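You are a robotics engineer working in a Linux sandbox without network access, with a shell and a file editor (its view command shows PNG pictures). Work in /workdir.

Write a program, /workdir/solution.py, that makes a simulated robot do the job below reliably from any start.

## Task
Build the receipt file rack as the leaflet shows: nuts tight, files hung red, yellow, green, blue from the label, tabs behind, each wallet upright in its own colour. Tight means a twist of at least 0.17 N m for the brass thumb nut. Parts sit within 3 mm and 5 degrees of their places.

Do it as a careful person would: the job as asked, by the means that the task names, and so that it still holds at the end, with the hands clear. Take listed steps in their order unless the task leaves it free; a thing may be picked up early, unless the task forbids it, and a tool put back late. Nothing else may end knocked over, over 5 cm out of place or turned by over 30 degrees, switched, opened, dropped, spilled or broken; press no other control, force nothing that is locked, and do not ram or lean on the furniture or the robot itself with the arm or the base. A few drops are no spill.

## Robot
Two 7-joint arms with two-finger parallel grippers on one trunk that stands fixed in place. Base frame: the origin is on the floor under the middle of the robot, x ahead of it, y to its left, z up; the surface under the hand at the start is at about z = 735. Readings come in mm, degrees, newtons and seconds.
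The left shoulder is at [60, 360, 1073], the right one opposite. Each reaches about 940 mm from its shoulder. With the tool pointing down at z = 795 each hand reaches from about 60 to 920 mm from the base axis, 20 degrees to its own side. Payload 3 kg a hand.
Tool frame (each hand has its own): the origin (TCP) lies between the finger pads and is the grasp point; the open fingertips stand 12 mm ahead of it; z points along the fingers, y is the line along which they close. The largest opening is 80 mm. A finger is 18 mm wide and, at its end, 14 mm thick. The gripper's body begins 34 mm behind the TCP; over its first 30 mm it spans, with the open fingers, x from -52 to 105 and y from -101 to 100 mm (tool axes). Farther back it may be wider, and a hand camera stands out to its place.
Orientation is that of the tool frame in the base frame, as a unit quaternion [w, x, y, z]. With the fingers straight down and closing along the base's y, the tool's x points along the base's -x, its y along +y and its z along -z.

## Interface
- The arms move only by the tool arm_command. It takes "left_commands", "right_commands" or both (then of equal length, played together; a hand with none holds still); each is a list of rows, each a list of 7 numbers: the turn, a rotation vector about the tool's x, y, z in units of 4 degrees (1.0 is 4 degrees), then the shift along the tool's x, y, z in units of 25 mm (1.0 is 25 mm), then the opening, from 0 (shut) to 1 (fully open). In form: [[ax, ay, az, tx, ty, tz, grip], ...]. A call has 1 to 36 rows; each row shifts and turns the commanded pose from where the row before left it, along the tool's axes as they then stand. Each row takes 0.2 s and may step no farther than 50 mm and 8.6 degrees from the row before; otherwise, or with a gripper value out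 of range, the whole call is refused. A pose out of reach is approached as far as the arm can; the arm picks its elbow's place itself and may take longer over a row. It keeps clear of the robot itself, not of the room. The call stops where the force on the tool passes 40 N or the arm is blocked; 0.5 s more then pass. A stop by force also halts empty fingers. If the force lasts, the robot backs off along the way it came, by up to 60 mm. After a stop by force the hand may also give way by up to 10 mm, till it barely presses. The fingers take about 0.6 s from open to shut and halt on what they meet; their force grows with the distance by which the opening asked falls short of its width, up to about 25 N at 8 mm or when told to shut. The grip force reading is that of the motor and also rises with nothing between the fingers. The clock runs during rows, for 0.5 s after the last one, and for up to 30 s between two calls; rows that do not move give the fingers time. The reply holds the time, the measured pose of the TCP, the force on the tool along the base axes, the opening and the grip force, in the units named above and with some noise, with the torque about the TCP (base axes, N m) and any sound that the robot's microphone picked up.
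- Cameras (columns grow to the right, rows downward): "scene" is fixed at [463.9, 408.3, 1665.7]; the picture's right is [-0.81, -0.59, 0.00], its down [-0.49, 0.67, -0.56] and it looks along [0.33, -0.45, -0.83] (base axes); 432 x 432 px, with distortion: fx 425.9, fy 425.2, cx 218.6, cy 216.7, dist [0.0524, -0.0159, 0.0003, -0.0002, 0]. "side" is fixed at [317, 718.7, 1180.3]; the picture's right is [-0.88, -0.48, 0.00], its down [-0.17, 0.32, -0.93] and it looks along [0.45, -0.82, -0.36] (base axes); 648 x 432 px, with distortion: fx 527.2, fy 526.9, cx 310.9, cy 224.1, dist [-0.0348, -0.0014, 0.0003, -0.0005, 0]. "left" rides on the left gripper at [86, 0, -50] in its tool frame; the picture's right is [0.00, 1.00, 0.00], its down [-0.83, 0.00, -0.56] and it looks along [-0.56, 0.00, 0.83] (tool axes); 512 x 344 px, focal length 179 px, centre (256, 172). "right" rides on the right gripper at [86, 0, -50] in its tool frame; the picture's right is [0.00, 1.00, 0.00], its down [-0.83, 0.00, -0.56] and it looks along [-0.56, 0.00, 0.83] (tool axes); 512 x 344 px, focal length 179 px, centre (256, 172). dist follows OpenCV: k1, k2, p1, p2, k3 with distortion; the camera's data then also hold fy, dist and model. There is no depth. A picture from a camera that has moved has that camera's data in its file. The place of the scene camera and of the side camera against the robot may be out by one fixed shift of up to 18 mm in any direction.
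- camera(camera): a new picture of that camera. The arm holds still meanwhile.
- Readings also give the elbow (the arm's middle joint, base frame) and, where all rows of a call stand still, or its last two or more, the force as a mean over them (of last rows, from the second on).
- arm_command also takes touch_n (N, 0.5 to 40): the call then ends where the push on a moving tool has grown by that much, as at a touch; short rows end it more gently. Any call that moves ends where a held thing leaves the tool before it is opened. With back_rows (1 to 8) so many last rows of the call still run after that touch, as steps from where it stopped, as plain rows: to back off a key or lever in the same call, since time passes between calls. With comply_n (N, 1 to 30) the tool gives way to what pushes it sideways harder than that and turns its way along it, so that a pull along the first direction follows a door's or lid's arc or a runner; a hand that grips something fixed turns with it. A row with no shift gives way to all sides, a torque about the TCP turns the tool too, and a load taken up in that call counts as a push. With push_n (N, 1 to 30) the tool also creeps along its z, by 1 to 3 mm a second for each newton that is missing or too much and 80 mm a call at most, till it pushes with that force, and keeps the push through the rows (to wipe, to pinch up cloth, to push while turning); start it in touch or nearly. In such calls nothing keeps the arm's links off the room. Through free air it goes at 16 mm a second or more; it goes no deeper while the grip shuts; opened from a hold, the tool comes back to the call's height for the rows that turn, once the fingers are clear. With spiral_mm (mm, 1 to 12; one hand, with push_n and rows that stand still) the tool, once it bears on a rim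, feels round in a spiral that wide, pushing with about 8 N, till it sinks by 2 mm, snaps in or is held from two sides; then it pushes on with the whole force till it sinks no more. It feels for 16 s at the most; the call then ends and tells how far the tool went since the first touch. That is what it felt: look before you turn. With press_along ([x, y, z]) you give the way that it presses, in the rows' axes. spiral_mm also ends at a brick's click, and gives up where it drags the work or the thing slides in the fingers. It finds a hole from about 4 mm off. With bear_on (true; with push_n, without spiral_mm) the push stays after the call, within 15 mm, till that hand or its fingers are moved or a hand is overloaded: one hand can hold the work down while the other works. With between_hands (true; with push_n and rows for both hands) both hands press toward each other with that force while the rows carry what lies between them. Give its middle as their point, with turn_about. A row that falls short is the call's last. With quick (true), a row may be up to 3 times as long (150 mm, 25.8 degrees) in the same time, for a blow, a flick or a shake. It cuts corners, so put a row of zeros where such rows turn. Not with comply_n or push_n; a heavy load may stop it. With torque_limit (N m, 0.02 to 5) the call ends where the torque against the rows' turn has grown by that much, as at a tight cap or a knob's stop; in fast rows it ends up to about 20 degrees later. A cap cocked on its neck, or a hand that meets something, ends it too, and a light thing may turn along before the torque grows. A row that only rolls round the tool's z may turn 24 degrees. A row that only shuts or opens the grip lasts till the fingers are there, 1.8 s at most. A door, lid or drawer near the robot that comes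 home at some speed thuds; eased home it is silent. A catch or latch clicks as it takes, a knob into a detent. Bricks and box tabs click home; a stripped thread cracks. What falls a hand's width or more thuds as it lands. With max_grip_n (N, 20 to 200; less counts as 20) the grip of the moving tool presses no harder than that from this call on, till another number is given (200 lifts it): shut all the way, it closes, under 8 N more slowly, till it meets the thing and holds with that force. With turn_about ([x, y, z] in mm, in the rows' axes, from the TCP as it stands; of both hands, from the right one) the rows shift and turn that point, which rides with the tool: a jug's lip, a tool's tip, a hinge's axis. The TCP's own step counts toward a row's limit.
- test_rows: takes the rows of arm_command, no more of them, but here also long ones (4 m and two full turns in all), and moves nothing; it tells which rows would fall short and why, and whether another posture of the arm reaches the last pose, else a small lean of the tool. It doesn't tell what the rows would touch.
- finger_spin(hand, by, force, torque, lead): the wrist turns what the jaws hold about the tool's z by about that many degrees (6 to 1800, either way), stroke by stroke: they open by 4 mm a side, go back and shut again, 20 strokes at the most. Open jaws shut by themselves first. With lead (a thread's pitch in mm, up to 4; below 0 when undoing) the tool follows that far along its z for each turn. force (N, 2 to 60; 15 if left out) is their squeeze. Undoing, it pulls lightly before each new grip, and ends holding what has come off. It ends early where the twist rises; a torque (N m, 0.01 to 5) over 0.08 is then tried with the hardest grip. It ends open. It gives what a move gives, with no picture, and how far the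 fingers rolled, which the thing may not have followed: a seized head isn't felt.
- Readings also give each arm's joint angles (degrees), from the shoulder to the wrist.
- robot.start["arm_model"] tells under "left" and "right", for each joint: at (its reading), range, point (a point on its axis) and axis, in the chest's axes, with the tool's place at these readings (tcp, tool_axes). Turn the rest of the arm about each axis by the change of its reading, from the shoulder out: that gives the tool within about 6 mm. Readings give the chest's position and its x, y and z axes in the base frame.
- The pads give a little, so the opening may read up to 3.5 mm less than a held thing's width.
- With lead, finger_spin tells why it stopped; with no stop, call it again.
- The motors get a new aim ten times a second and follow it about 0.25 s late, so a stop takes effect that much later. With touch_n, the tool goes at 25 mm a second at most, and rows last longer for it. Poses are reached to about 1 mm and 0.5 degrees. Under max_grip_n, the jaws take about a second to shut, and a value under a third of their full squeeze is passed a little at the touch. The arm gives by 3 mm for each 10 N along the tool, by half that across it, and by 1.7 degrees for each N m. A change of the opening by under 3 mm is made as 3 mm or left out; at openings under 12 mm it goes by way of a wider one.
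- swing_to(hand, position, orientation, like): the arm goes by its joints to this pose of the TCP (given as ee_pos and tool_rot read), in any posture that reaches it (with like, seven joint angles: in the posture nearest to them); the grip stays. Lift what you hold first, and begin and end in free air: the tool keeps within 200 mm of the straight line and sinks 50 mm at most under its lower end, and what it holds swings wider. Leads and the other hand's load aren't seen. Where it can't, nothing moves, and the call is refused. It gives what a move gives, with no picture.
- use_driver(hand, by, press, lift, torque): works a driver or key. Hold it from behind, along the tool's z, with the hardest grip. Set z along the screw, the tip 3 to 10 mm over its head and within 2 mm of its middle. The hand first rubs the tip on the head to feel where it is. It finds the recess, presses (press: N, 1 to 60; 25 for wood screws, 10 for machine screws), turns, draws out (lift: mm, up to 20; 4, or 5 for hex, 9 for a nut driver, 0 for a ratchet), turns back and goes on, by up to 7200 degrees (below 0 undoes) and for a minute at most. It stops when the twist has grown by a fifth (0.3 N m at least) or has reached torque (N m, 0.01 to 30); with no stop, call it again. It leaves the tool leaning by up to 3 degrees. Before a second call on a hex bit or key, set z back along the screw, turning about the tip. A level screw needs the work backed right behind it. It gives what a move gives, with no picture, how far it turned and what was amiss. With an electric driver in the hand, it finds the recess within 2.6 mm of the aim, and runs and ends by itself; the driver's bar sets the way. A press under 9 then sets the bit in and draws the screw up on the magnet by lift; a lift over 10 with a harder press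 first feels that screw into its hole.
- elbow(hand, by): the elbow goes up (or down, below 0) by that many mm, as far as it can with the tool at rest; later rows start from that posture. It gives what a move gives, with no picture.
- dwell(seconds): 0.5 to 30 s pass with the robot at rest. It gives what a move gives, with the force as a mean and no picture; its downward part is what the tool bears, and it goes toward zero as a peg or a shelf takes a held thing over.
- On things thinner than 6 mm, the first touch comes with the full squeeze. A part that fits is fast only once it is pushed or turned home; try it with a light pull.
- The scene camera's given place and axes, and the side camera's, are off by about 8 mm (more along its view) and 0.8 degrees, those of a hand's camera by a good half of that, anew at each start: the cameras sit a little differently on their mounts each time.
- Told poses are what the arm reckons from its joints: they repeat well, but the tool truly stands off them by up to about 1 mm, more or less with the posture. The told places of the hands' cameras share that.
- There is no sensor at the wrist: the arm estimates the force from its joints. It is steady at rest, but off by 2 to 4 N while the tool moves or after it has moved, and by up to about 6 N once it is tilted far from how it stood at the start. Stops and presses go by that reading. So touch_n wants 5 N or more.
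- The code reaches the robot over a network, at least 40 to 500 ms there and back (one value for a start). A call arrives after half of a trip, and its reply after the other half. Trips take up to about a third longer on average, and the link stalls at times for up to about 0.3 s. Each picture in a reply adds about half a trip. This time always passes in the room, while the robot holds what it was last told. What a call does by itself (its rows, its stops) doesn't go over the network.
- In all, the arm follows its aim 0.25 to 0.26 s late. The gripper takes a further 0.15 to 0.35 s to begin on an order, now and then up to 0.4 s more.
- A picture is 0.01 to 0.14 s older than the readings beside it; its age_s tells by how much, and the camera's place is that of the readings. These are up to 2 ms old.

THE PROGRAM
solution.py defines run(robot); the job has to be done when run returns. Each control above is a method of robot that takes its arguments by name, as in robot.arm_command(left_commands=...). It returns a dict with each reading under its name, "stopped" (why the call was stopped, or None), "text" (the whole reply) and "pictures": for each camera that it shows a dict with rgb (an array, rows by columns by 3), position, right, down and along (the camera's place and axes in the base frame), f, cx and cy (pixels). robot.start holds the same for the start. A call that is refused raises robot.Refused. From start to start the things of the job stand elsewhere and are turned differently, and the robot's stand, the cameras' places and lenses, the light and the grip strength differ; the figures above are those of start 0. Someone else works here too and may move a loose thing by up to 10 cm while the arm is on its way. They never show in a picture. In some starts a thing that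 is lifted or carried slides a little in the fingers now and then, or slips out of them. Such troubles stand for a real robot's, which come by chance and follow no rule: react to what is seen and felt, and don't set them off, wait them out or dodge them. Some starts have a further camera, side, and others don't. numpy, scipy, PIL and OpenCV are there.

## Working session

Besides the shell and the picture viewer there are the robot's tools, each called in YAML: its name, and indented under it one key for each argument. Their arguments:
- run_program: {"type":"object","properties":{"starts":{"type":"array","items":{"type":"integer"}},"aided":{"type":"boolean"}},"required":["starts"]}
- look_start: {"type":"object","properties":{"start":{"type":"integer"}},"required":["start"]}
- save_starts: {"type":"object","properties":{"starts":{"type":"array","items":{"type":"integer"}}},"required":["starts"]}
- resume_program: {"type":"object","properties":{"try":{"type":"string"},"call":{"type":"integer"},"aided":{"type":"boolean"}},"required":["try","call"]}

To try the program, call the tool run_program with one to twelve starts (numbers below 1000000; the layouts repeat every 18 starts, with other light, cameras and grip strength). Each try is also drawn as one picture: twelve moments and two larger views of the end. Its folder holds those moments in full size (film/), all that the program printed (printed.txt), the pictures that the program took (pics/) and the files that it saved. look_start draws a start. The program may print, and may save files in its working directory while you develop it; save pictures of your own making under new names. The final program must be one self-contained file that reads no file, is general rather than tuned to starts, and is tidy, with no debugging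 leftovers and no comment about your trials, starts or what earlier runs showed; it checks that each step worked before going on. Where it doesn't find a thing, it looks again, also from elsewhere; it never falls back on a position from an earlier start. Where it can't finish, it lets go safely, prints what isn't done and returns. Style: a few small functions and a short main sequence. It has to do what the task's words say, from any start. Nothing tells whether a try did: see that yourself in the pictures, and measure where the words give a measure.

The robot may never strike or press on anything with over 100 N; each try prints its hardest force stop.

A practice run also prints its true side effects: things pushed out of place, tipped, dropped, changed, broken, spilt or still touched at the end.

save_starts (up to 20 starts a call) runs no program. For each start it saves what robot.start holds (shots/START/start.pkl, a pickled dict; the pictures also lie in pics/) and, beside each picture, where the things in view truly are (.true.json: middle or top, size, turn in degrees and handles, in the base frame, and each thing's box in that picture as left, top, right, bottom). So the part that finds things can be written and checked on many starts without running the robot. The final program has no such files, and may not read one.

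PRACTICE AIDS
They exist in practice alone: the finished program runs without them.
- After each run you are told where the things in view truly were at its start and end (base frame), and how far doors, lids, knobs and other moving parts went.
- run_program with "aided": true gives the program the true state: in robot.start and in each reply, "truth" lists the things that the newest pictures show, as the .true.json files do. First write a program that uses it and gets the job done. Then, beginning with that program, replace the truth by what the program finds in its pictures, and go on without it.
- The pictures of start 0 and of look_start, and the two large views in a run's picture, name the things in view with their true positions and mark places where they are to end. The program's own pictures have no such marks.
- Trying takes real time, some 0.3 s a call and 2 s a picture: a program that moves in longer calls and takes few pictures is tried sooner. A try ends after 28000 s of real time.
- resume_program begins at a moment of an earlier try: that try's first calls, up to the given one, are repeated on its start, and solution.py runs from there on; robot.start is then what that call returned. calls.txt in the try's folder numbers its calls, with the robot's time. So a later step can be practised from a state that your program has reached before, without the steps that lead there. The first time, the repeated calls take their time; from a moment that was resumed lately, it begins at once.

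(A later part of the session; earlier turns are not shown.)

View /workdir/v/a.png

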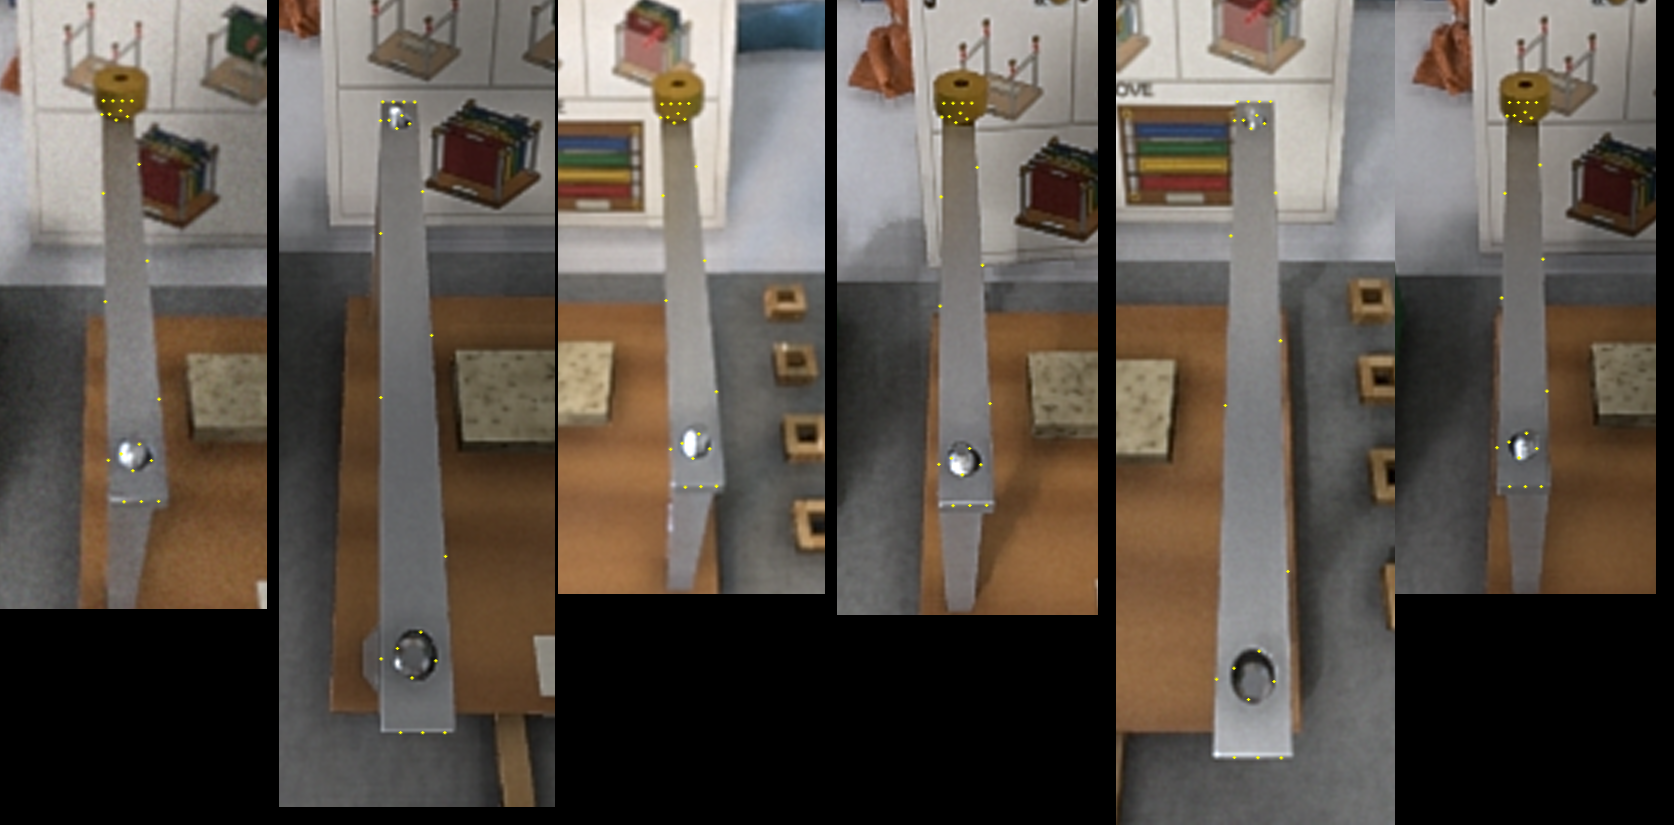

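```bash
cd /workdir; ls; wc -l src/*; cat dev/cfg.py; cat src/60_nuts.py
```

```text
__pycache__
dev
pics
runs
shots
solution.py
src
start0
tools_truth.py
v
  103 src/00_head.py
  142 src/10_arm.py
  266 src/20_vision.py
   65 src/25_kit.py
  271 src/30_job.py
   77 src/40_weight.py
   55 src/50_posts.py
   47 src/55_rails.py
  160 src/60_nuts.py
  106 src/70_files.py
   53 src/80_wallets.py
  340 src/85_strays.py
   67 src/90_main.py
 1752 total
N=int(os.getcwd().split('start')[-1]); RNG=np.random.default_rng(N)
PLAN={**dict.fromkeys((81,82,83,84),(5,6,7,8)),**dict.fromkeys((85,88,90),(4,9,10,11,12,13,14)),**dict.fromkeys((86,87,89,92,98),range(15,23))}[N]
LAST=max(PLAN) if max(PLAN)<22 else None
def before(job,i,step):
    DROP[:]=[int(RNG.integers(2,19)),step[1].name] if i in PLAN else [None,'']
# ---------------------------------------------------------------- nuts

THREAD = 6.2                    # length of the thread that a nut runs down, at 1 mm a turn
LEAN = 25.                      # pitch of the hand with which the far nuts are within reach
HANDOVER = pose(-190, 0, -8)    # a place between the rests that both arms reach


def nut_grip(yaw=0., pitch=LEAN):
    return hand(0, 0, 2.5, yaw, pitch)


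def free_turns(job, arm, T):
    """The turns of an upright nut in which the usual grip has room."""
    turns, things = [pose(*at(T), yaw) for yaw in range(-50, 51, 10)], obstacles(job)
    return [T for T in turns if fits(job, arm, moved(T @ nut_grip(), (0, 0, 2)), 29, things)]


def take_nut(job, arm, ranges):
    """Takes a nut from the mat, with the fingers turned so that they miss its neighbours, and lifts it."""
    def crowding(T):
        tips = apply(T, np.vstack([grid((10, 2), (7, 2), FIX) + y * Y for y in (-23, 23)]))
        return arm.view.pick(brass, tips).mean() + abs(yaw_of(T)) / 2000

    arm.grip, T = 29., job.loose
    job.use(arm).move(raised(arm.aim, 960), hand(590, T[1, 3], 960))
    T = seek(arm, NUT, pose(*at(T)), ranges, hand(590, T[1, 3], 930))
    T = seek(arm, NUT, T, [(10, 2), (10, 2), FIX, FIX, FIX], moved(T @ nut_grip(), (-25, 0, 55)))
    job.loose, brass, turns = T, arm.view.likeness("brass"), free_turns(job, arm, T)
    if not turns:
        raise Trouble("the nut lies where the fingers have no room")
    grasp(job, arm, min(turns, key=crowding), nut_grip())
    arm.glide(moved(arm.aim, (0, 0, 20)), hand(job.kit[0, 3] - 190, T[1, 3], MAT + 45, 0, LEAN), step=25)


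def fetch_nut(job, arm, socket):
    """The nuts lie on the left; for the right arm, the left one puts one down between the rests.

    A nut is carried round the open files, not over them.
    """
    place, carrier = job.kit @ HANDOVER, job.left
    if arm is job.left or distance(job.loose, place) > 30:
        take_nut(job, carrier, [(40, 4), (130, 4), FIX, FIX, FIX])
    if carrier.holding and arm is job.right:
        carrier.glide(holding_at(carrier, moved(place, (0, 0, 28))), holding_at(carrier, moved(place, (0, 0, 10))), step=25)
        carrier.feel(holding_at(carrier, moved(place, (0, 0, -3))))
        carrier.open(36)
    if arm is job.right:
        take_nut(job, arm, [(20, 4), (20, 4), FIX, FIX, FIX])
    before = shifted_to(arm.aim, arm.aim[0, 3], apply(job.base, socket)[1])
    arm.glide(before, raised(before, 960), step=30)


def wrench(job, arm, socket, height, share, pitch):
    """The hand on a nut at that height, at a share from 1 to -1 of the widest stroke that it reaches."""
    point = apply(job.base, socket + (0, 0, height))
    heading = np.degrees(np.arctan2(*(point - arm.shoulder)[1::-1]))
    swing = reachable(arm, range(60 if pitch else 90, 19, -2), lambda swing: pose(*point) @ nut_grip(heading + swing, pitch))
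    return pose(*point) @ nut_grip(heading + share * swing, pitch)


def stroke(arm, end, back):
    """Grips, turns to the end pose, lets go and turns back; all about the upright through the nut."""
    rows, turn = [], 8.5 if end[2, 2] > -.99 else 20
    for grip, target in ((0., arm.aim), (0., end), (0., end), (32., end), (32., back)):
        arm.grip = grip
        rows += arm.rows([target], turn=turn)
    arm.part_with()
    if arm.send(rows):
        raise Trouble("the hand met something while it turned a nut")


def nut_height(job, arm, socket, height):
    """Measures how high a nut stands on its stud."""
    view = arm.look()
    T, full = search(view, NUT, pose(*apply(job.base, socket + (0, 0, height)), yaw_of(arm.tool)),
                     [FIX, (2, 1), (6, 1), FIX, FIX])
    edges = NUT.edges(T, view)
    x, share = fit([view], lambda x, _: placed(edges, T @ pose(*x)), (.08, 1, 1), (3, 2, 1.5))
    note("nut", view.call, at(inv(job.base) @ T @ pose(*x)) - socket, full, share)  #dev
    if full < .6 or share < .4:
        raise Trouble("the nut is not on its stud")
    return at(inv(job.base) @ T @ pose(*x))[2]


def twist(arm):
    """Turns the nut on in small steps, and measures the most that it holds against the fingers."""
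    arm.shut(NUT.thickness, nut_grip())
    arm.holding, readings = False, []
    for _ in range(8):
        arm.glide(about(at(arm.aim), -5 * Z) @ arm.aim)
        readings.append(arm.torque @ arm.tool[:3, 2])
    arm.open(32)
    note("twist", vec(*readings), arm.torque @ arm.tool[:3, 2])  #dev
    return (arm.torque @ arm.tool[:3, 2] - min(readings)) / -arm.tool[2, 2]


def find_stud(job, arm, socket):
    """Where on the base a stud stands. A loose post leans in its socket, and takes the rail along."""
    rail, arm.grip = job.base @ pose(0, socket[1], RAIL_TOP), 80.
    stand = job.base @ hand(.4 * socket[0] - 30, socket[1], RAIL_TOP + 75)
    job.use(arm).move(raised(arm.aim, 980), stand)
    find_base(job, arm.look(), 2)
    T = seek(arm, RAIL, rail, [(6, 1), (6, 1), FIX, (3, 1), FIX], stand)
    return apply(inv(job.base) @ T, (socket[0], 0, -RAIL_TOP))


def start_nut(job, arm, socket, stud):
    """Presses the held nut on its stud, gives it a first turn, and draws the post upright with it."""
    def hold(height, share):
        return moved(wrench(job, arm, stud, NUT_TOP + THREAD + height, share, LEAN), (0, 0, slid))

    slid = 0
    arm.move(hold(35, 0), hold(14, 0))
    sight(job, arm)
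    slid = at(inv(arm.load) @ inv(nut_grip()))[2]
    arm.move(hold(5, .8), within=1)
    arm.feel(hold(-2, .8), 5, 2)
    arm.look()  #dev
    arm.press(about(at(arm.aim), Z * (yaw_of(hold(0, -1)) - yaw_of(arm.aim))) @ arm.aim, 6)
    note("nut on", stud - socket, at(inv(job.base) @ arm.tool @ arm.load) - stud, slid)  #dev
    arm.glide(moved(arm.aim, socket - stud), step=2)
    arm.open(32)


def tighten(job, arm, socket):
    """Runs a nut down its stud, till it sits on the rail and holds the twist."""
    height, pitch = NUT_TOP + THREAD, LEAN if socket[0] > 0 else 0

    def hold(share):
        return wrench(job, arm, socket, height, share, pitch)

    for _ in range(12):
        arm.move(wrench(job, arm, socket, height, 0, LEAN))
        height = max(NUT_TOP, nut_height(job, arm, socket, height))
        arm.move(hold(1), within=1.5)
        if height < NUT_TOP + .7:
            for _ in range(2):
                stroke(arm, hold(-1), hold(1))
            if twist(arm) > .24:
                return arm.move(moved(arm.aim, (0, 0, 30)), hand(*at(arm.aim) + (-60, 0, 60), 0, 15))
        for _ in range(7):
            if height > NUT_TOP + .2:
                height -= (yaw_of(hold(1)) - yaw_of(hold(-1))) / 360
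                stroke(arm, hold(-1), hold(1))
    raise Trouble("a nut does not become tight")


def set_nut(job, socket):
    arm, seat = job.left if socket[1] > 0 else job.right, pose(*socket + (0, 0, NUT_TOP))
    if distance(job.loose, job.base @ seat) > 12:
        stud = find_stud(job, arm, socket)
        fetch_nut(job, arm, socket)
        start_nut(job, arm, socket, stud)
    else:
        arm.grip = 32.
        job.use(arm).move(raised(arm.aim, 980), wrench(job, arm, socket, NUT_TOP + 50, 0, LEAN))
    tighten(job, arm, socket)
    return seat
```

```bash
cd /workdir; cat src/00_head.py src/10_arm.py src/20_vision.py
```

```text
"""Builds the receipt file rack: weight, posts, rails, nuts, files, wallets.

Lengths are in mm and angles in degrees. Every part is found by fitting its edges to pictures of
the hand cameras, which are calibrated on the rack's base at the start.
"""
from functools import lru_cache

import cv2
import numpy as np
from scipy.spatial.transform import Rotation

X, Y, Z = np.eye(3)


class Trouble(Exception):
    """A step did not work."""


# ---------------------------------------------------------------- poses

def vec(*values):
    return np.array(values, float)


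def unit(v):
    return v / np.maximum(np.linalg.norm(v, axis=-1, keepdims=True), 1e-9)


def pose(x=0., y=0., z=0., yaw=0., pitch=0., roll=0.):
    """A 4 x 4 pose. A positive pitch swings what hangs below it forward, a roll to the left."""
    T = np.eye(4)
    T[:3, :3] = Rotation.from_euler("ZYX", [yaw, -pitch, roll], degrees=True).as_matrix()
    T[:3, 3] = x, y, z
    return T


DOWN = np.diag([-1., 1., -1., 1.])      # fingers down, hand camera toward the robot
inv = np.linalg.inv


def at(T):
    return T[:3, 3].copy()


def moved(T, shift):
    return pose(*shift) @ T


def apply(T, points):
    return np.asarray(points, float) @ T[:3, :3].T + T[:3, 3]


def turn_of(T):
    return Rotation.from_matrix(T[:3, :3]).as_rotvec(degrees=True)


def angle(A, B):
    return np.linalg.norm(turn_of(inv(A) @ B))


def tilt_of(T):
    return np.degrees(np.arccos(np.clip(T[2, 2], -1, 1)))


def yaw_of(T):
    return np.degrees(np.arctan2(-T[0, 1], T[1, 1]))


def about(point, turn):
    """The motion that turns things about a point by a rotation vector."""
    T = np.eye(4)
    T[:3, :3] = Rotation.from_rotvec(turn, degrees=True).as_matrix()
    return pose(*point) @ T @ pose(*-np.asarray(point))


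def numbers(T):
    """The six numbers from which pose builds T."""
    return np.r_[at(T), Rotation.from_matrix(T[:3, :3]).as_euler("ZYX", degrees=True) * (1, -1, 1)]


def hand(*place):
    return pose(*place) @ DOWN


def blend(A, B, share):
    """A tool pose on the way from A to B, on which the hand never turns its back to the robot."""
    if angle(A, B) < 45:
        return pose(*share * (at(B) - at(A))) @ about(at(A), share * turn_of(B @ inv(A))) @ A
    return hand(*(1 - share) * numbers(A @ DOWN) + share * numbers(B @ DOWN))


def raised(T, height):
    return moved(T, (0, 0, max(0, height - T[2, 3])))


def distance(A, B):
    return np.linalg.norm(at(A) - at(B))


def shifted_to(T, x, y):
    return moved(T, (x - T[0, 3], y - T[1, 3], 0))


# ---------------------------------------------------------------- arms

STRETCH = 719.          # shoulder to wrist, with the elbow straight


class Arm:
    """One arm with its gripper and hand camera."""

    def __init__(self, job, robot, name):
        self.job, self.robot, self.name, self.side = job, robot, name, 1 if name == "left" else -1
        self.shoulder = vec(*robot.start["chest position"]) + robot.start["arm_model"][name]["point"][0]
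        self.mount, self.bias, self.white = np.zeros(6), np.zeros(3), np.ones(3)
        self.read(robot.start)
        self.aim, self.grip, self.holding = self.tool, min(self.width, 80.), False

    def read(self, reply):
        w, x, y, z = reply[self.name + "_tool_rot"]
        self.tool = pose(*reply[self.name + "_ee_pos"] - self.bias)
        self.tool[:3, :3] = Rotation.from_quat([x, y, z, w]).as_matrix()
        self.width = reply[self.name + "_gripper_width"]
        self.force = vec(*reply[self.name + "_wrist_force"])
        self.torque = vec(*reply[self.name + "_ft_torque"])
        self.joints, self.elbow = reply[self.name + "_joint angles"], reply[self.name + "_elbow"]

    def slack(self, T):
        """By how much the wrist stays within the arm's stretch at this tool pose."""
        wrist = at(T) - 207 * T[:3, 2] - self.shoulder
        along = wrist @ T[:3, 2]
        return STRETCH - np.hypot(along, np.sqrt(wrist @ wrist - along ** 2) - 88)

    def rows(self, targets, step=40., turn=8.):
        """Rows that lead through the targets, in the whole tenths in which the arm takes them."""
        rows = []
        for target in targets:
            start = self.aim
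            sweep = angle(start, target)
            if sweep >= 45:
                sweep = np.abs(numbers(target @ DOWN) - numbers(start @ DOWN))[3:].sum()
            count = np.ceil(max(1, distance(start, target) / step, sweep / turn))
            for share in np.arange(1, count + 1) / count:
                change = inv(self.aim) @ blend(start, target, share)
                spin, shift = turn_of(change).round(1), at(change).round(1)
                rows.append([*(spin / 4).tolist(), *(shift / 25).tolist(), self.grip / 80])
                self.aim = self.aim @ pose(*shift) @ about((0, 0, 0), spin)
        return rows

    def follows(self, *targets):
        """Asks the robot whether the arm can go along a path."""
        aim, rows = self.aim, self.rows(targets, 300, 30)
        self.aim = aim
        text = self.robot.test_rows(**{self.name + "_commands": rows[:36]})["text"]
        note("test", len(rows), text[:300])  #dev
        return "short by" not in text

    def send(self, rows, **options):
        """Plays rows and tells whether they were stopped."""
        for first in range(0, len(rows), 36):
            reply = self.robot.arm_command(**{self.name + "_commands": rows[first:first + 36]}, **options)
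            self.read(reply)
            short = "short by" in reply["text"]
            if reply["stopped"] or short:
                self.aim = self.tool
            if self.holding and self.width < self.holding / 3:
                self.part_with()
                note("LOST", self.job.part.name, six(self.job.loose), self.width, "after", self.robot.last["time_s"] - self.since, at(self.tool) - self.whence)  #dev
                raise Trouble(f"the {self.job.part.name} slipped out of the fingers")
            if short:
                raise Trouble(f"the {self.name} arm cannot reach that far")
            if reply["stopped"]:
                return True
        return False

    def glide(self, *targets, step=40., turn=8.):
        """Commands a path. A turn of the hand swings the elbow out, so that is lifted when it nears the wall."""
        rows = self.rows(targets, step, turn)
        while rows:
            swings = np.cumsum([10 * np.linalg.norm(row[:3]) for row in rows])
            count = max(1, np.sum(swings < self.job.elbow_room(self)))
            if self.send(rows[:count]):
                raise Trouble(f"the {self.name} hand met something on its way")
            if self.job.elbow_room(self) < 40:
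                self.read(self.robot.elbow(hand=self.name, by=150))
                note("elbow", self.elbow, self.joints, at(self.tool), self.robot.last["text"][-200:])  #dev
            rows = rows[count:]

    def move(self, *targets, step=40., turn=8., within=3.):
        """Goes along a path that ends in free air, and makes up for what the hand is off at the end."""
        self.glide(*targets, step=step, turn=turn)
        error = inv(self.aim) @ self.tool
        if max(np.linalg.norm(at(error)), 2.5 * np.linalg.norm(turn_of(error))) > within:
            self.aim = self.tool
            self.glide(targets[-1])

    def swing(self, target, like=(0, -20, 0, 145, 0, 55, 0)):
        """Goes to a pose by the joints, and leaves them in a given posture."""
        x, y, z, w = Rotation.from_matrix(target[:3, :3]).as_quat().tolist()
        self.read(self.robot.swing_to(hand=self.name, position=(at(target) + self.bias).tolist(),
                                      orientation=[w, x, y, z], like=list(like)))
        self.aim = self.tool
        note("swing", self.name, at(self.tool) - at(target), angle(self.tool, target), self.joints)  #dev

    def feel(self, target, force=5., step=3.):
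        """Moves slowly and tells whether the hand touched something."""
        start = self.aim
        touched = self.send(self.rows([target], step), touch_n=force)
        if touched:
            way = at(target) - at(start)
            self.aim = blend(start, target, (at(self.tool) - at(start)) @ way / (way @ way))
        return touched

    def press(self, target, force, way=-Z, step=4., **options):
        """Moves while it pushes one way with a force."""
        along = (way @ self.aim[:3, :3]).tolist()
        self.send(self.rows(4 * [target], step), push_n=force, press_along=along, **options)
        self.aim = moved(self.aim, way * ((at(self.tool) - at(self.aim)) @ way))

    def part_with(self):
        """Notes where the held part leaves the fingers."""
        if self.holding:
            self.job.loose, self.holding = self.tool @ self.load, False

    def open(self, width):
        self.part_with()
        self.grip = float(width)
        self.send(self.rows([self.aim]))

    def shut(self, thickness, grip):
        """Takes hold of a part of about that thickness, with the hand at grip in the part's frame."""
        self.open(0)
        if not max(thickness - 4, .3) < self.width < thickness + 2.5:
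            raise Trouble(f"the grip closed to {self.width} mm on a part of {thickness} mm")
        self.holding, self.load = self.width, inv(grip)
        self.since, self.whence = self.robot.last["time_s"], at(self.tool)  #dev

    def look(self):
        self.send(self.rows([self.aim]))
        picture = self.robot.camera(camera=self.name)["pictures"][self.name]
        picture["position"] = picture["position"] - self.bias
        self.view = View(picture, self.mount, self.white, self.tool, self.width)
        return self.view


# ---------------------------------------------------------------- pictures

# A tone is the way in which the colour changes when an edge is crossed into a part.
BRIGHT = vec(1, 1, 1) / 3
DARK = -BRIGHT
WARM = vec(.7, 0, -.7)
PAPER = vec(0, .5, .5)
COOL = vec(-.3, 0, 1)
ANY = vec(0, 0, 0)

FIX = (0, 1)            # a range that is not searched

# Hue, its spread, and the range of saturation of each material.
COLOURS = {"wood": (29, 9, .35, .85), "granite": (40, 14, .15, .42), "brass": (43, 8, .5, 1.),
           "red": (2, 14, .4, 1.), "yellow": (45, 9, .5, 1.), "green": (131, 30, .25, 1.),
           "blue": (218, 22, .35, 1.)}


def sample(image, pixels):
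    pixels = np.clip(pixels, -9, 999).astype(np.float32)
    return cv2.remap(image, pixels[..., 0], pixels[..., 1], cv2.INTER_CUBIC, borderMode=cv2.BORDER_REPLICATE)


class View:
    """A picture of a hand camera, with the camera's corrected place."""

    def __init__(self, picture, mount, white, tool, opening):
        self.rgb = (picture["rgb"] / white).astype(np.float32)
        self.focal, self.centre = picture["f"], vec(picture["cx"], picture["cy"]) - .5
        self.told = np.eye(4)
        self.told[:3] = np.column_stack([picture[k] for k in ("right", "down", "along", "position")])
        self.tool, self.opening, self.blocks = tool, opening, []
        self.remount(mount)

    def remount(self, mount):
        self.camera = self.told @ pose(*mount)
        self.eye = at(self.camera)

    def project(self, points):
        local = (points - self.eye) @ self.camera[:3, :3]
        return self.centre + self.focal * local[..., :2] / np.maximum(local[..., 2:], 1.)

    def pick(self, image, points):
        """The values of an image where the points appear."""
        pixels = np.clip(np.rint(self.project(points)), 0, vec(*image.shape[::-1]) - 1).astype(int)
        return image[pixels[..., 1], pixels[..., 0]]

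    def shows(self, points):
        """Which points lie within the picture and are not behind a finger or a known part."""
        pixels = self.project(points)
        seen = np.all((pixels > 2) & (pixels < vec(*self.rgb.shape[1::-1]) - 3), axis=-1)
        eye, ends = apply(inv(self.tool), self.eye), apply(inv(self.tool), points)
        for x in (-9, 0, 9):
            share = (eye[0] - x) / np.maximum(eye[0] - ends[..., 0], 1e-6)
            cut = eye + share[..., None] * (ends - eye)
            side = np.abs(cut[..., 1]) - self.opening / 2 - np.clip(-.5 * (cut[..., 2] + 8), 0, 12)
            seen &= ~((share < 1) & (cut[..., 2] < 13.5) & (side > -1.5) & (side < 17))
        for shape, T in self.blocks:
            eye, ends = apply(inv(T), self.eye), apply(inv(T), points)
            low, high = ((bound - eye) / (ends - eye + 1e-9)
                         for bound in (shape.min((0, 1)) - 1.5, shape.max((0, 1)) + 1.5))
            enter, leave = np.minimum(low, high).max(-1), np.maximum(low, high).min(-1)
            seen &= (enter > leave) | (enter > 1) | (leave < 0)
        return seen

    def likeness(self, colour):
        """For each pixel, from 0 to 1, how much it looks like a material; a half behind the fingers."""
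        h, s, v = cv2.split(cv2.cvtColor(cv2.GaussianBlur(self.rgb, (0, 0), .7), cv2.COLOR_RGB2HSV))
        if colour in ("metal", "bright metal"):
            ground = cv2.morphologyEx(cv2.GaussianBlur(v, (0, 0), 1), cv2.MORPH_OPEN, np.ones((31, 31)))
            if colour == "bright metal":
                mat = vec(750, 0, MAT) + grid((160, 6), (500, 6), FIX)
                ground = np.maximum(ground, 1.1 * np.median(self.pick(v, mat)[self.shows(mat) & (self.pick(s, mat) < .2)]))
            like = np.clip((v / (ground + 1) - 1.1) / .2, 0, 1) * np.clip((.22 - s) / .08, 0, 1)
        else:
            hue, spread, low, high = COLOURS[colour]
            like = (np.clip(3 - 2.5 * np.abs((h - hue + 180) % 360 - 180) / spread, 0, 1)
                    * np.clip((s - low) / .1 + .5, 0, 1) * np.clip((high - s) / .1 + 1, 0, 1)
                    * np.clip(v / 6 - 1, 0, 1))
            like = np.maximum(like, (v < 16) * cv2.dilate(cv2.blur(like, (3, 3)), np.ones((31, 31))))
        pixels = np.dstack(np.meshgrid(np.arange(h.shape[1]), np.arange(h.shape[0])))
        rays = np.dstack([(pixels - self.centre) / self.focal, np.ones_like(h)])
        return np.where(self.shows(apply(self.camera, 900 * rays)), like, .5).astype(np.float32)

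    def sharpness(self):
        """For each pixel, from 0 to 1, how much of an edge it lies on."""
        rise = cv2.morphologyEx(cv2.GaussianBlur(self.rgb, (0, 0), .6), cv2.MORPH_GRADIENT, np.ones((3, 3)))
        return 1 - 30 / (np.linalg.norm(rise, axis=2) + 30)

    def grey(self, points):
        """The camera's colour cast, from points that mostly lie on grey surfaces."""
        colours = sample(self.rgb, self.project(points)[None])[0][self.shows(points)] + 1
        colours /= colours.mean(1, keepdims=True)
        cast = np.median(colours, 0)
        for radius in (.2, .12, .07):
            cast = colours[np.linalg.norm(colours - cast, axis=1) < radius].mean(0)
        return cast


def line(a, b, inward, tone, count=6, trim=.12):
    """Edge samples from a to b. Each row holds a point, its tangent, the way inward and the tone."""
    a, b = vec(*a), vec(*b)
    points = a + np.linspace(trim, 1 - trim, count)[:, None] * (b - a)
    return np.hstack([points, np.tile(np.r_[unit(b - a), inward, tone], (count, 1))])


def rectangle(centre, half_x, half_y, tone, count=6, trim=.12):
    corners = [vec(*centre) + (i * half_x, j * half_y, 0) for i, j in ((1, 1), (-1, 1), (-1, -1), (1, -1))]
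    return np.vstack([line(a, b, np.cross(Z, unit(b - a)), tone, count, trim)
                      for a, b in zip(corners, corners[1:] + corners[:1])])


def circle(centre, radius, tone, count=12):
    angles = (np.arange(count) + .5) * 2 * np.pi / count
    out = np.column_stack([np.cos(angles), np.sin(angles), 0 * angles])
    return np.hstack([centre + radius * out, np.cross(Z, out), -out, np.tile(tone, (count, 1))])


def placed(edges, T):
    turn = T[:3, :3].T
    return np.hstack([apply(T, edges[:, :3]), edges[:, 3:6] @ turn, edges[:, 6:9] @ turn, edges[:, 9:]])


def contrast(change, tones):
    return np.where(tones.any(-1), np.sum(change * tones, -1), np.linalg.norm(change, axis=-1) / 2)


def find_edges(view, edges, span, faint=4.):
    """Searches across each edge sample: the normals, the places along them, and which were found."""
    points, tones = edges[:, :3], edges[:, 9:]
    pixels = view.project(points)
    along = unit(view.project(points + edges[:, 3:6]) - pixels)
    normal = along[:, ::-1] * (1, -1)
    normal *= np.sign(np.sum(normal * (view.project(points + edges[:, 6:9]) - pixels), 1))[:, None]
    steps = np.arange(-span - 1.5, span + 1.6, .5)
    colours = sum(sample(view.rgb, (pixels + k * along)[:, None] + steps[:, None] * normal[:, None])
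                  for k in (-1, 0, 1)) / 3
    rise = contrast(colours[:, 4:] - colours[:, :-4], tones[:, None])
    best, rows = np.argmax(rise[:, 1:-1], 1) + 1, np.arange(len(edges))
    before, peak, after = (rise[rows, best + k] for k in (-1, 0, 1))
    found = (peak > faint) & (peak >= before) & (peak >= after) & view.shows(points)
    offset = steps[2 + best] + .25 * (before - after) / np.minimum(before - 2 * peak + after, -1e-6)
    return normal, np.sum(normal * pixels, 1) + offset, found


def fit(views, model, doubt, spans=(5, 3, 2)):
    """Fits the numbers x of model(x, view) -> edges, which lie within about doubt of zero.

    Returns x and the share of the visible edge samples that the pictures bear out.
    """
    x, doubt = np.zeros(len(doubt)), vec(*doubt)
    for span in spans:
        marks = [find_edges(view, model(x, view), span) for view in views]

        def misses(x):
            pixels = [view.project(model(x, view)[:, :3]) for view in views]
            return np.concatenate([(np.sum(normal * p, 1) - place)[found]
                                   for p, (normal, place, found) in zip(pixels, marks)])

        miss = misses(x)
        slope = np.column_stack([(misses(x + d) - miss) / .02 for d in .02 * np.eye(len(x))])
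        step = np.zeros(len(x))
        for scale in span * vec(1, .5, .3, .2, .2, .2):
            weighted = slope.T / (1 + ((miss + slope @ step) / scale) ** 2) ** 2
            step = -np.linalg.solve(weighted @ slope + np.diag(.25 / doubt ** 2),
                                    weighted @ miss + .25 * x / doubt ** 2)
        x = x + step
    visible = sum(view.shows(model(x, view)[:, :3]).sum() for view in views)
    return x, np.sum(np.abs(misses(x)) < .8) / max(visible, 12)


def prism(footprint, height):
    """The top and the bottom corners of a part whose origin is the middle of its top."""
    return np.array([[(x, y, z) for x, y in footprint] for z in (0, -height)], float)


def box(length, width, height):
    return prism([(i * length / 2, j * width / 2) for i, j in ((1, 1), (-1, 1), (-1, -1), (1, -1))], height)


def block(xs, ys, zs):
    """A box between two bounds along each axis."""
    return box(np.ptp(xs), np.ptp(ys), np.ptp(zs)) + (np.mean(xs), np.mean(ys), max(zs))


def ridges(shape):
    """Samples along all edges of a prism: point, tangent, and the normals of the two faces that meet."""
    (top, bottom), samples = shape, []
    sides = unit(np.cross(np.roll(top, -1, 0) - top, Z))
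    for i in range(len(top)):
        for a, b, face in ((top[i - 1], top[i], Z), (bottom[i - 1], bottom[i], -Z), (top[i], bottom[i], sides[i])):
            samples.append(line(a, b, sides[i - 1], face, int(np.clip(np.linalg.norm(b - a) / 4, 2, 20)), .06))
    return np.vstack(samples)


def bounding(ridge, eye):
    """Which samples of a prism's edges lie on its outline, from each place of the eye in the prism's frame."""
    first, second = (eye @ face.T > np.sum(ridge[:, :3] * face, 1) for face in (ridge[:, 6:9], ridge[:, 9:]))
    return first != second


def outline(shape, T, view):
    """The edges that bound a prism in a view, in the prism's own frame."""
    ridge = ridges(shape)
    ridge = ridge[bounding(ridge, apply(inv(T), view.eye))]
    return np.hstack([ridge[:, :6], -ridge[:, 6:9] - ridge[:, 9:], 0 * ridge[:, :3]])


def grid(*ranges):
    """All combinations of values from -half to half, for each (half, step)."""
    values = [np.arange(-(half // step), half // step + 1) * step for half, step in ranges]
    return np.stack(np.meshgrid(*values, indexing="ij"), -1).reshape(-1, len(ranges))


def poses(rows):
    """Many poses at once, from rows of the six numbers that pose takes."""
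    T = np.tile(np.eye(4), (len(rows), 1, 1))
    T[:, :3, :3] = Rotation.from_euler("ZYX", rows[:, 3:] * (1, -1, 1), degrees=True).as_matrix()
    T[:, :3, 3] = rows[:, :3]
    return T


def spread(T, points):
    """The points of a part in each of many poses."""
    return points @ T[:, :3, :3].transpose(0, 2, 1) + T[:, None, :3, 3]


def support(view, edges, T):
    """For each of many poses, from 0 to 1, how well the picture shows edges where a part's would lie."""
    middle, ahead, inside = (view.project(spread(T, edges[:, :3] + d)) for d in (0, edges[:, 3:6], edges[:, 6:9]))
    normal = unit(ahead - middle)[..., ::-1] * (1, -1)
    normal *= np.sign(np.sum(normal * (inside - middle), -1, keepdims=True))
    rise = contrast(sample(view.rgb, middle + normal) - sample(view.rgb, middle - normal), edges[:, 9:]).clip(0)
    return (rise / (rise + 13)).mean(1)


def fill(view, like, shape, T, margin, thinning=1):
    """For each of many poses, how full of its colour a prism is, and by how much fuller than its surroundings."""
    ridge = ridges(shape)[::thinning]
    outward = np.clip(ridge[:, 6:9] + ridge[:, 9:], -1, 1)
    inner = ridge[:, :3] - outward * np.minimum(margin, .35 * np.ptp(shape, axis=(0, 1)))
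    full = view.pick(like, spread(T, inner)).mean(1)
    rim = bounding(ridge, np.einsum("nji,nj->ni", T[:, :3, :3], view.eye - T[:, :3, 3]))
    return full, full - np.average(view.pick(like, spread(T, ridge[:, :3] + outward * margin)), 1, rim + 1e-6)


def search(view, part, guess, ranges, pivot=np.eye(4)):
    """The pose near a guess at which a part best fills a patch of its colour and meets edges, and how full it is.

    The ranges are (half width, step) for x, y, z, yaw and pitch, in the part's frame.
    """
    like = view.likeness(part.colour)
    for _ in range(3):
        T, step = guess @ pivot @ poses(grid(*ranges, FIX)) @ inv(pivot), min(ranges[0][1], ranges[1][1])
        if len(T) > 3000:
            T = T[np.argsort(-fill(view, like, part.shape, T, max(1.5, step), 11)[0])[:max(3000, len(T) // 20)]]
        full, score = fill(view, like, part.shape, T, max(1.5, step))
        if step <= 1:
            edges = part.edges(guess, view)
            edges = edges[view.shows(apply(guess, edges[:, :3]))]
            score = score * (part.colour != "metal") + 2 * support(view, edges, T)
        guess = T[np.argmax(score)]
        ranges = [(min(half, step), step / 2) for half, step in ranges]
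    return guess, full[np.argmax(score)]
```

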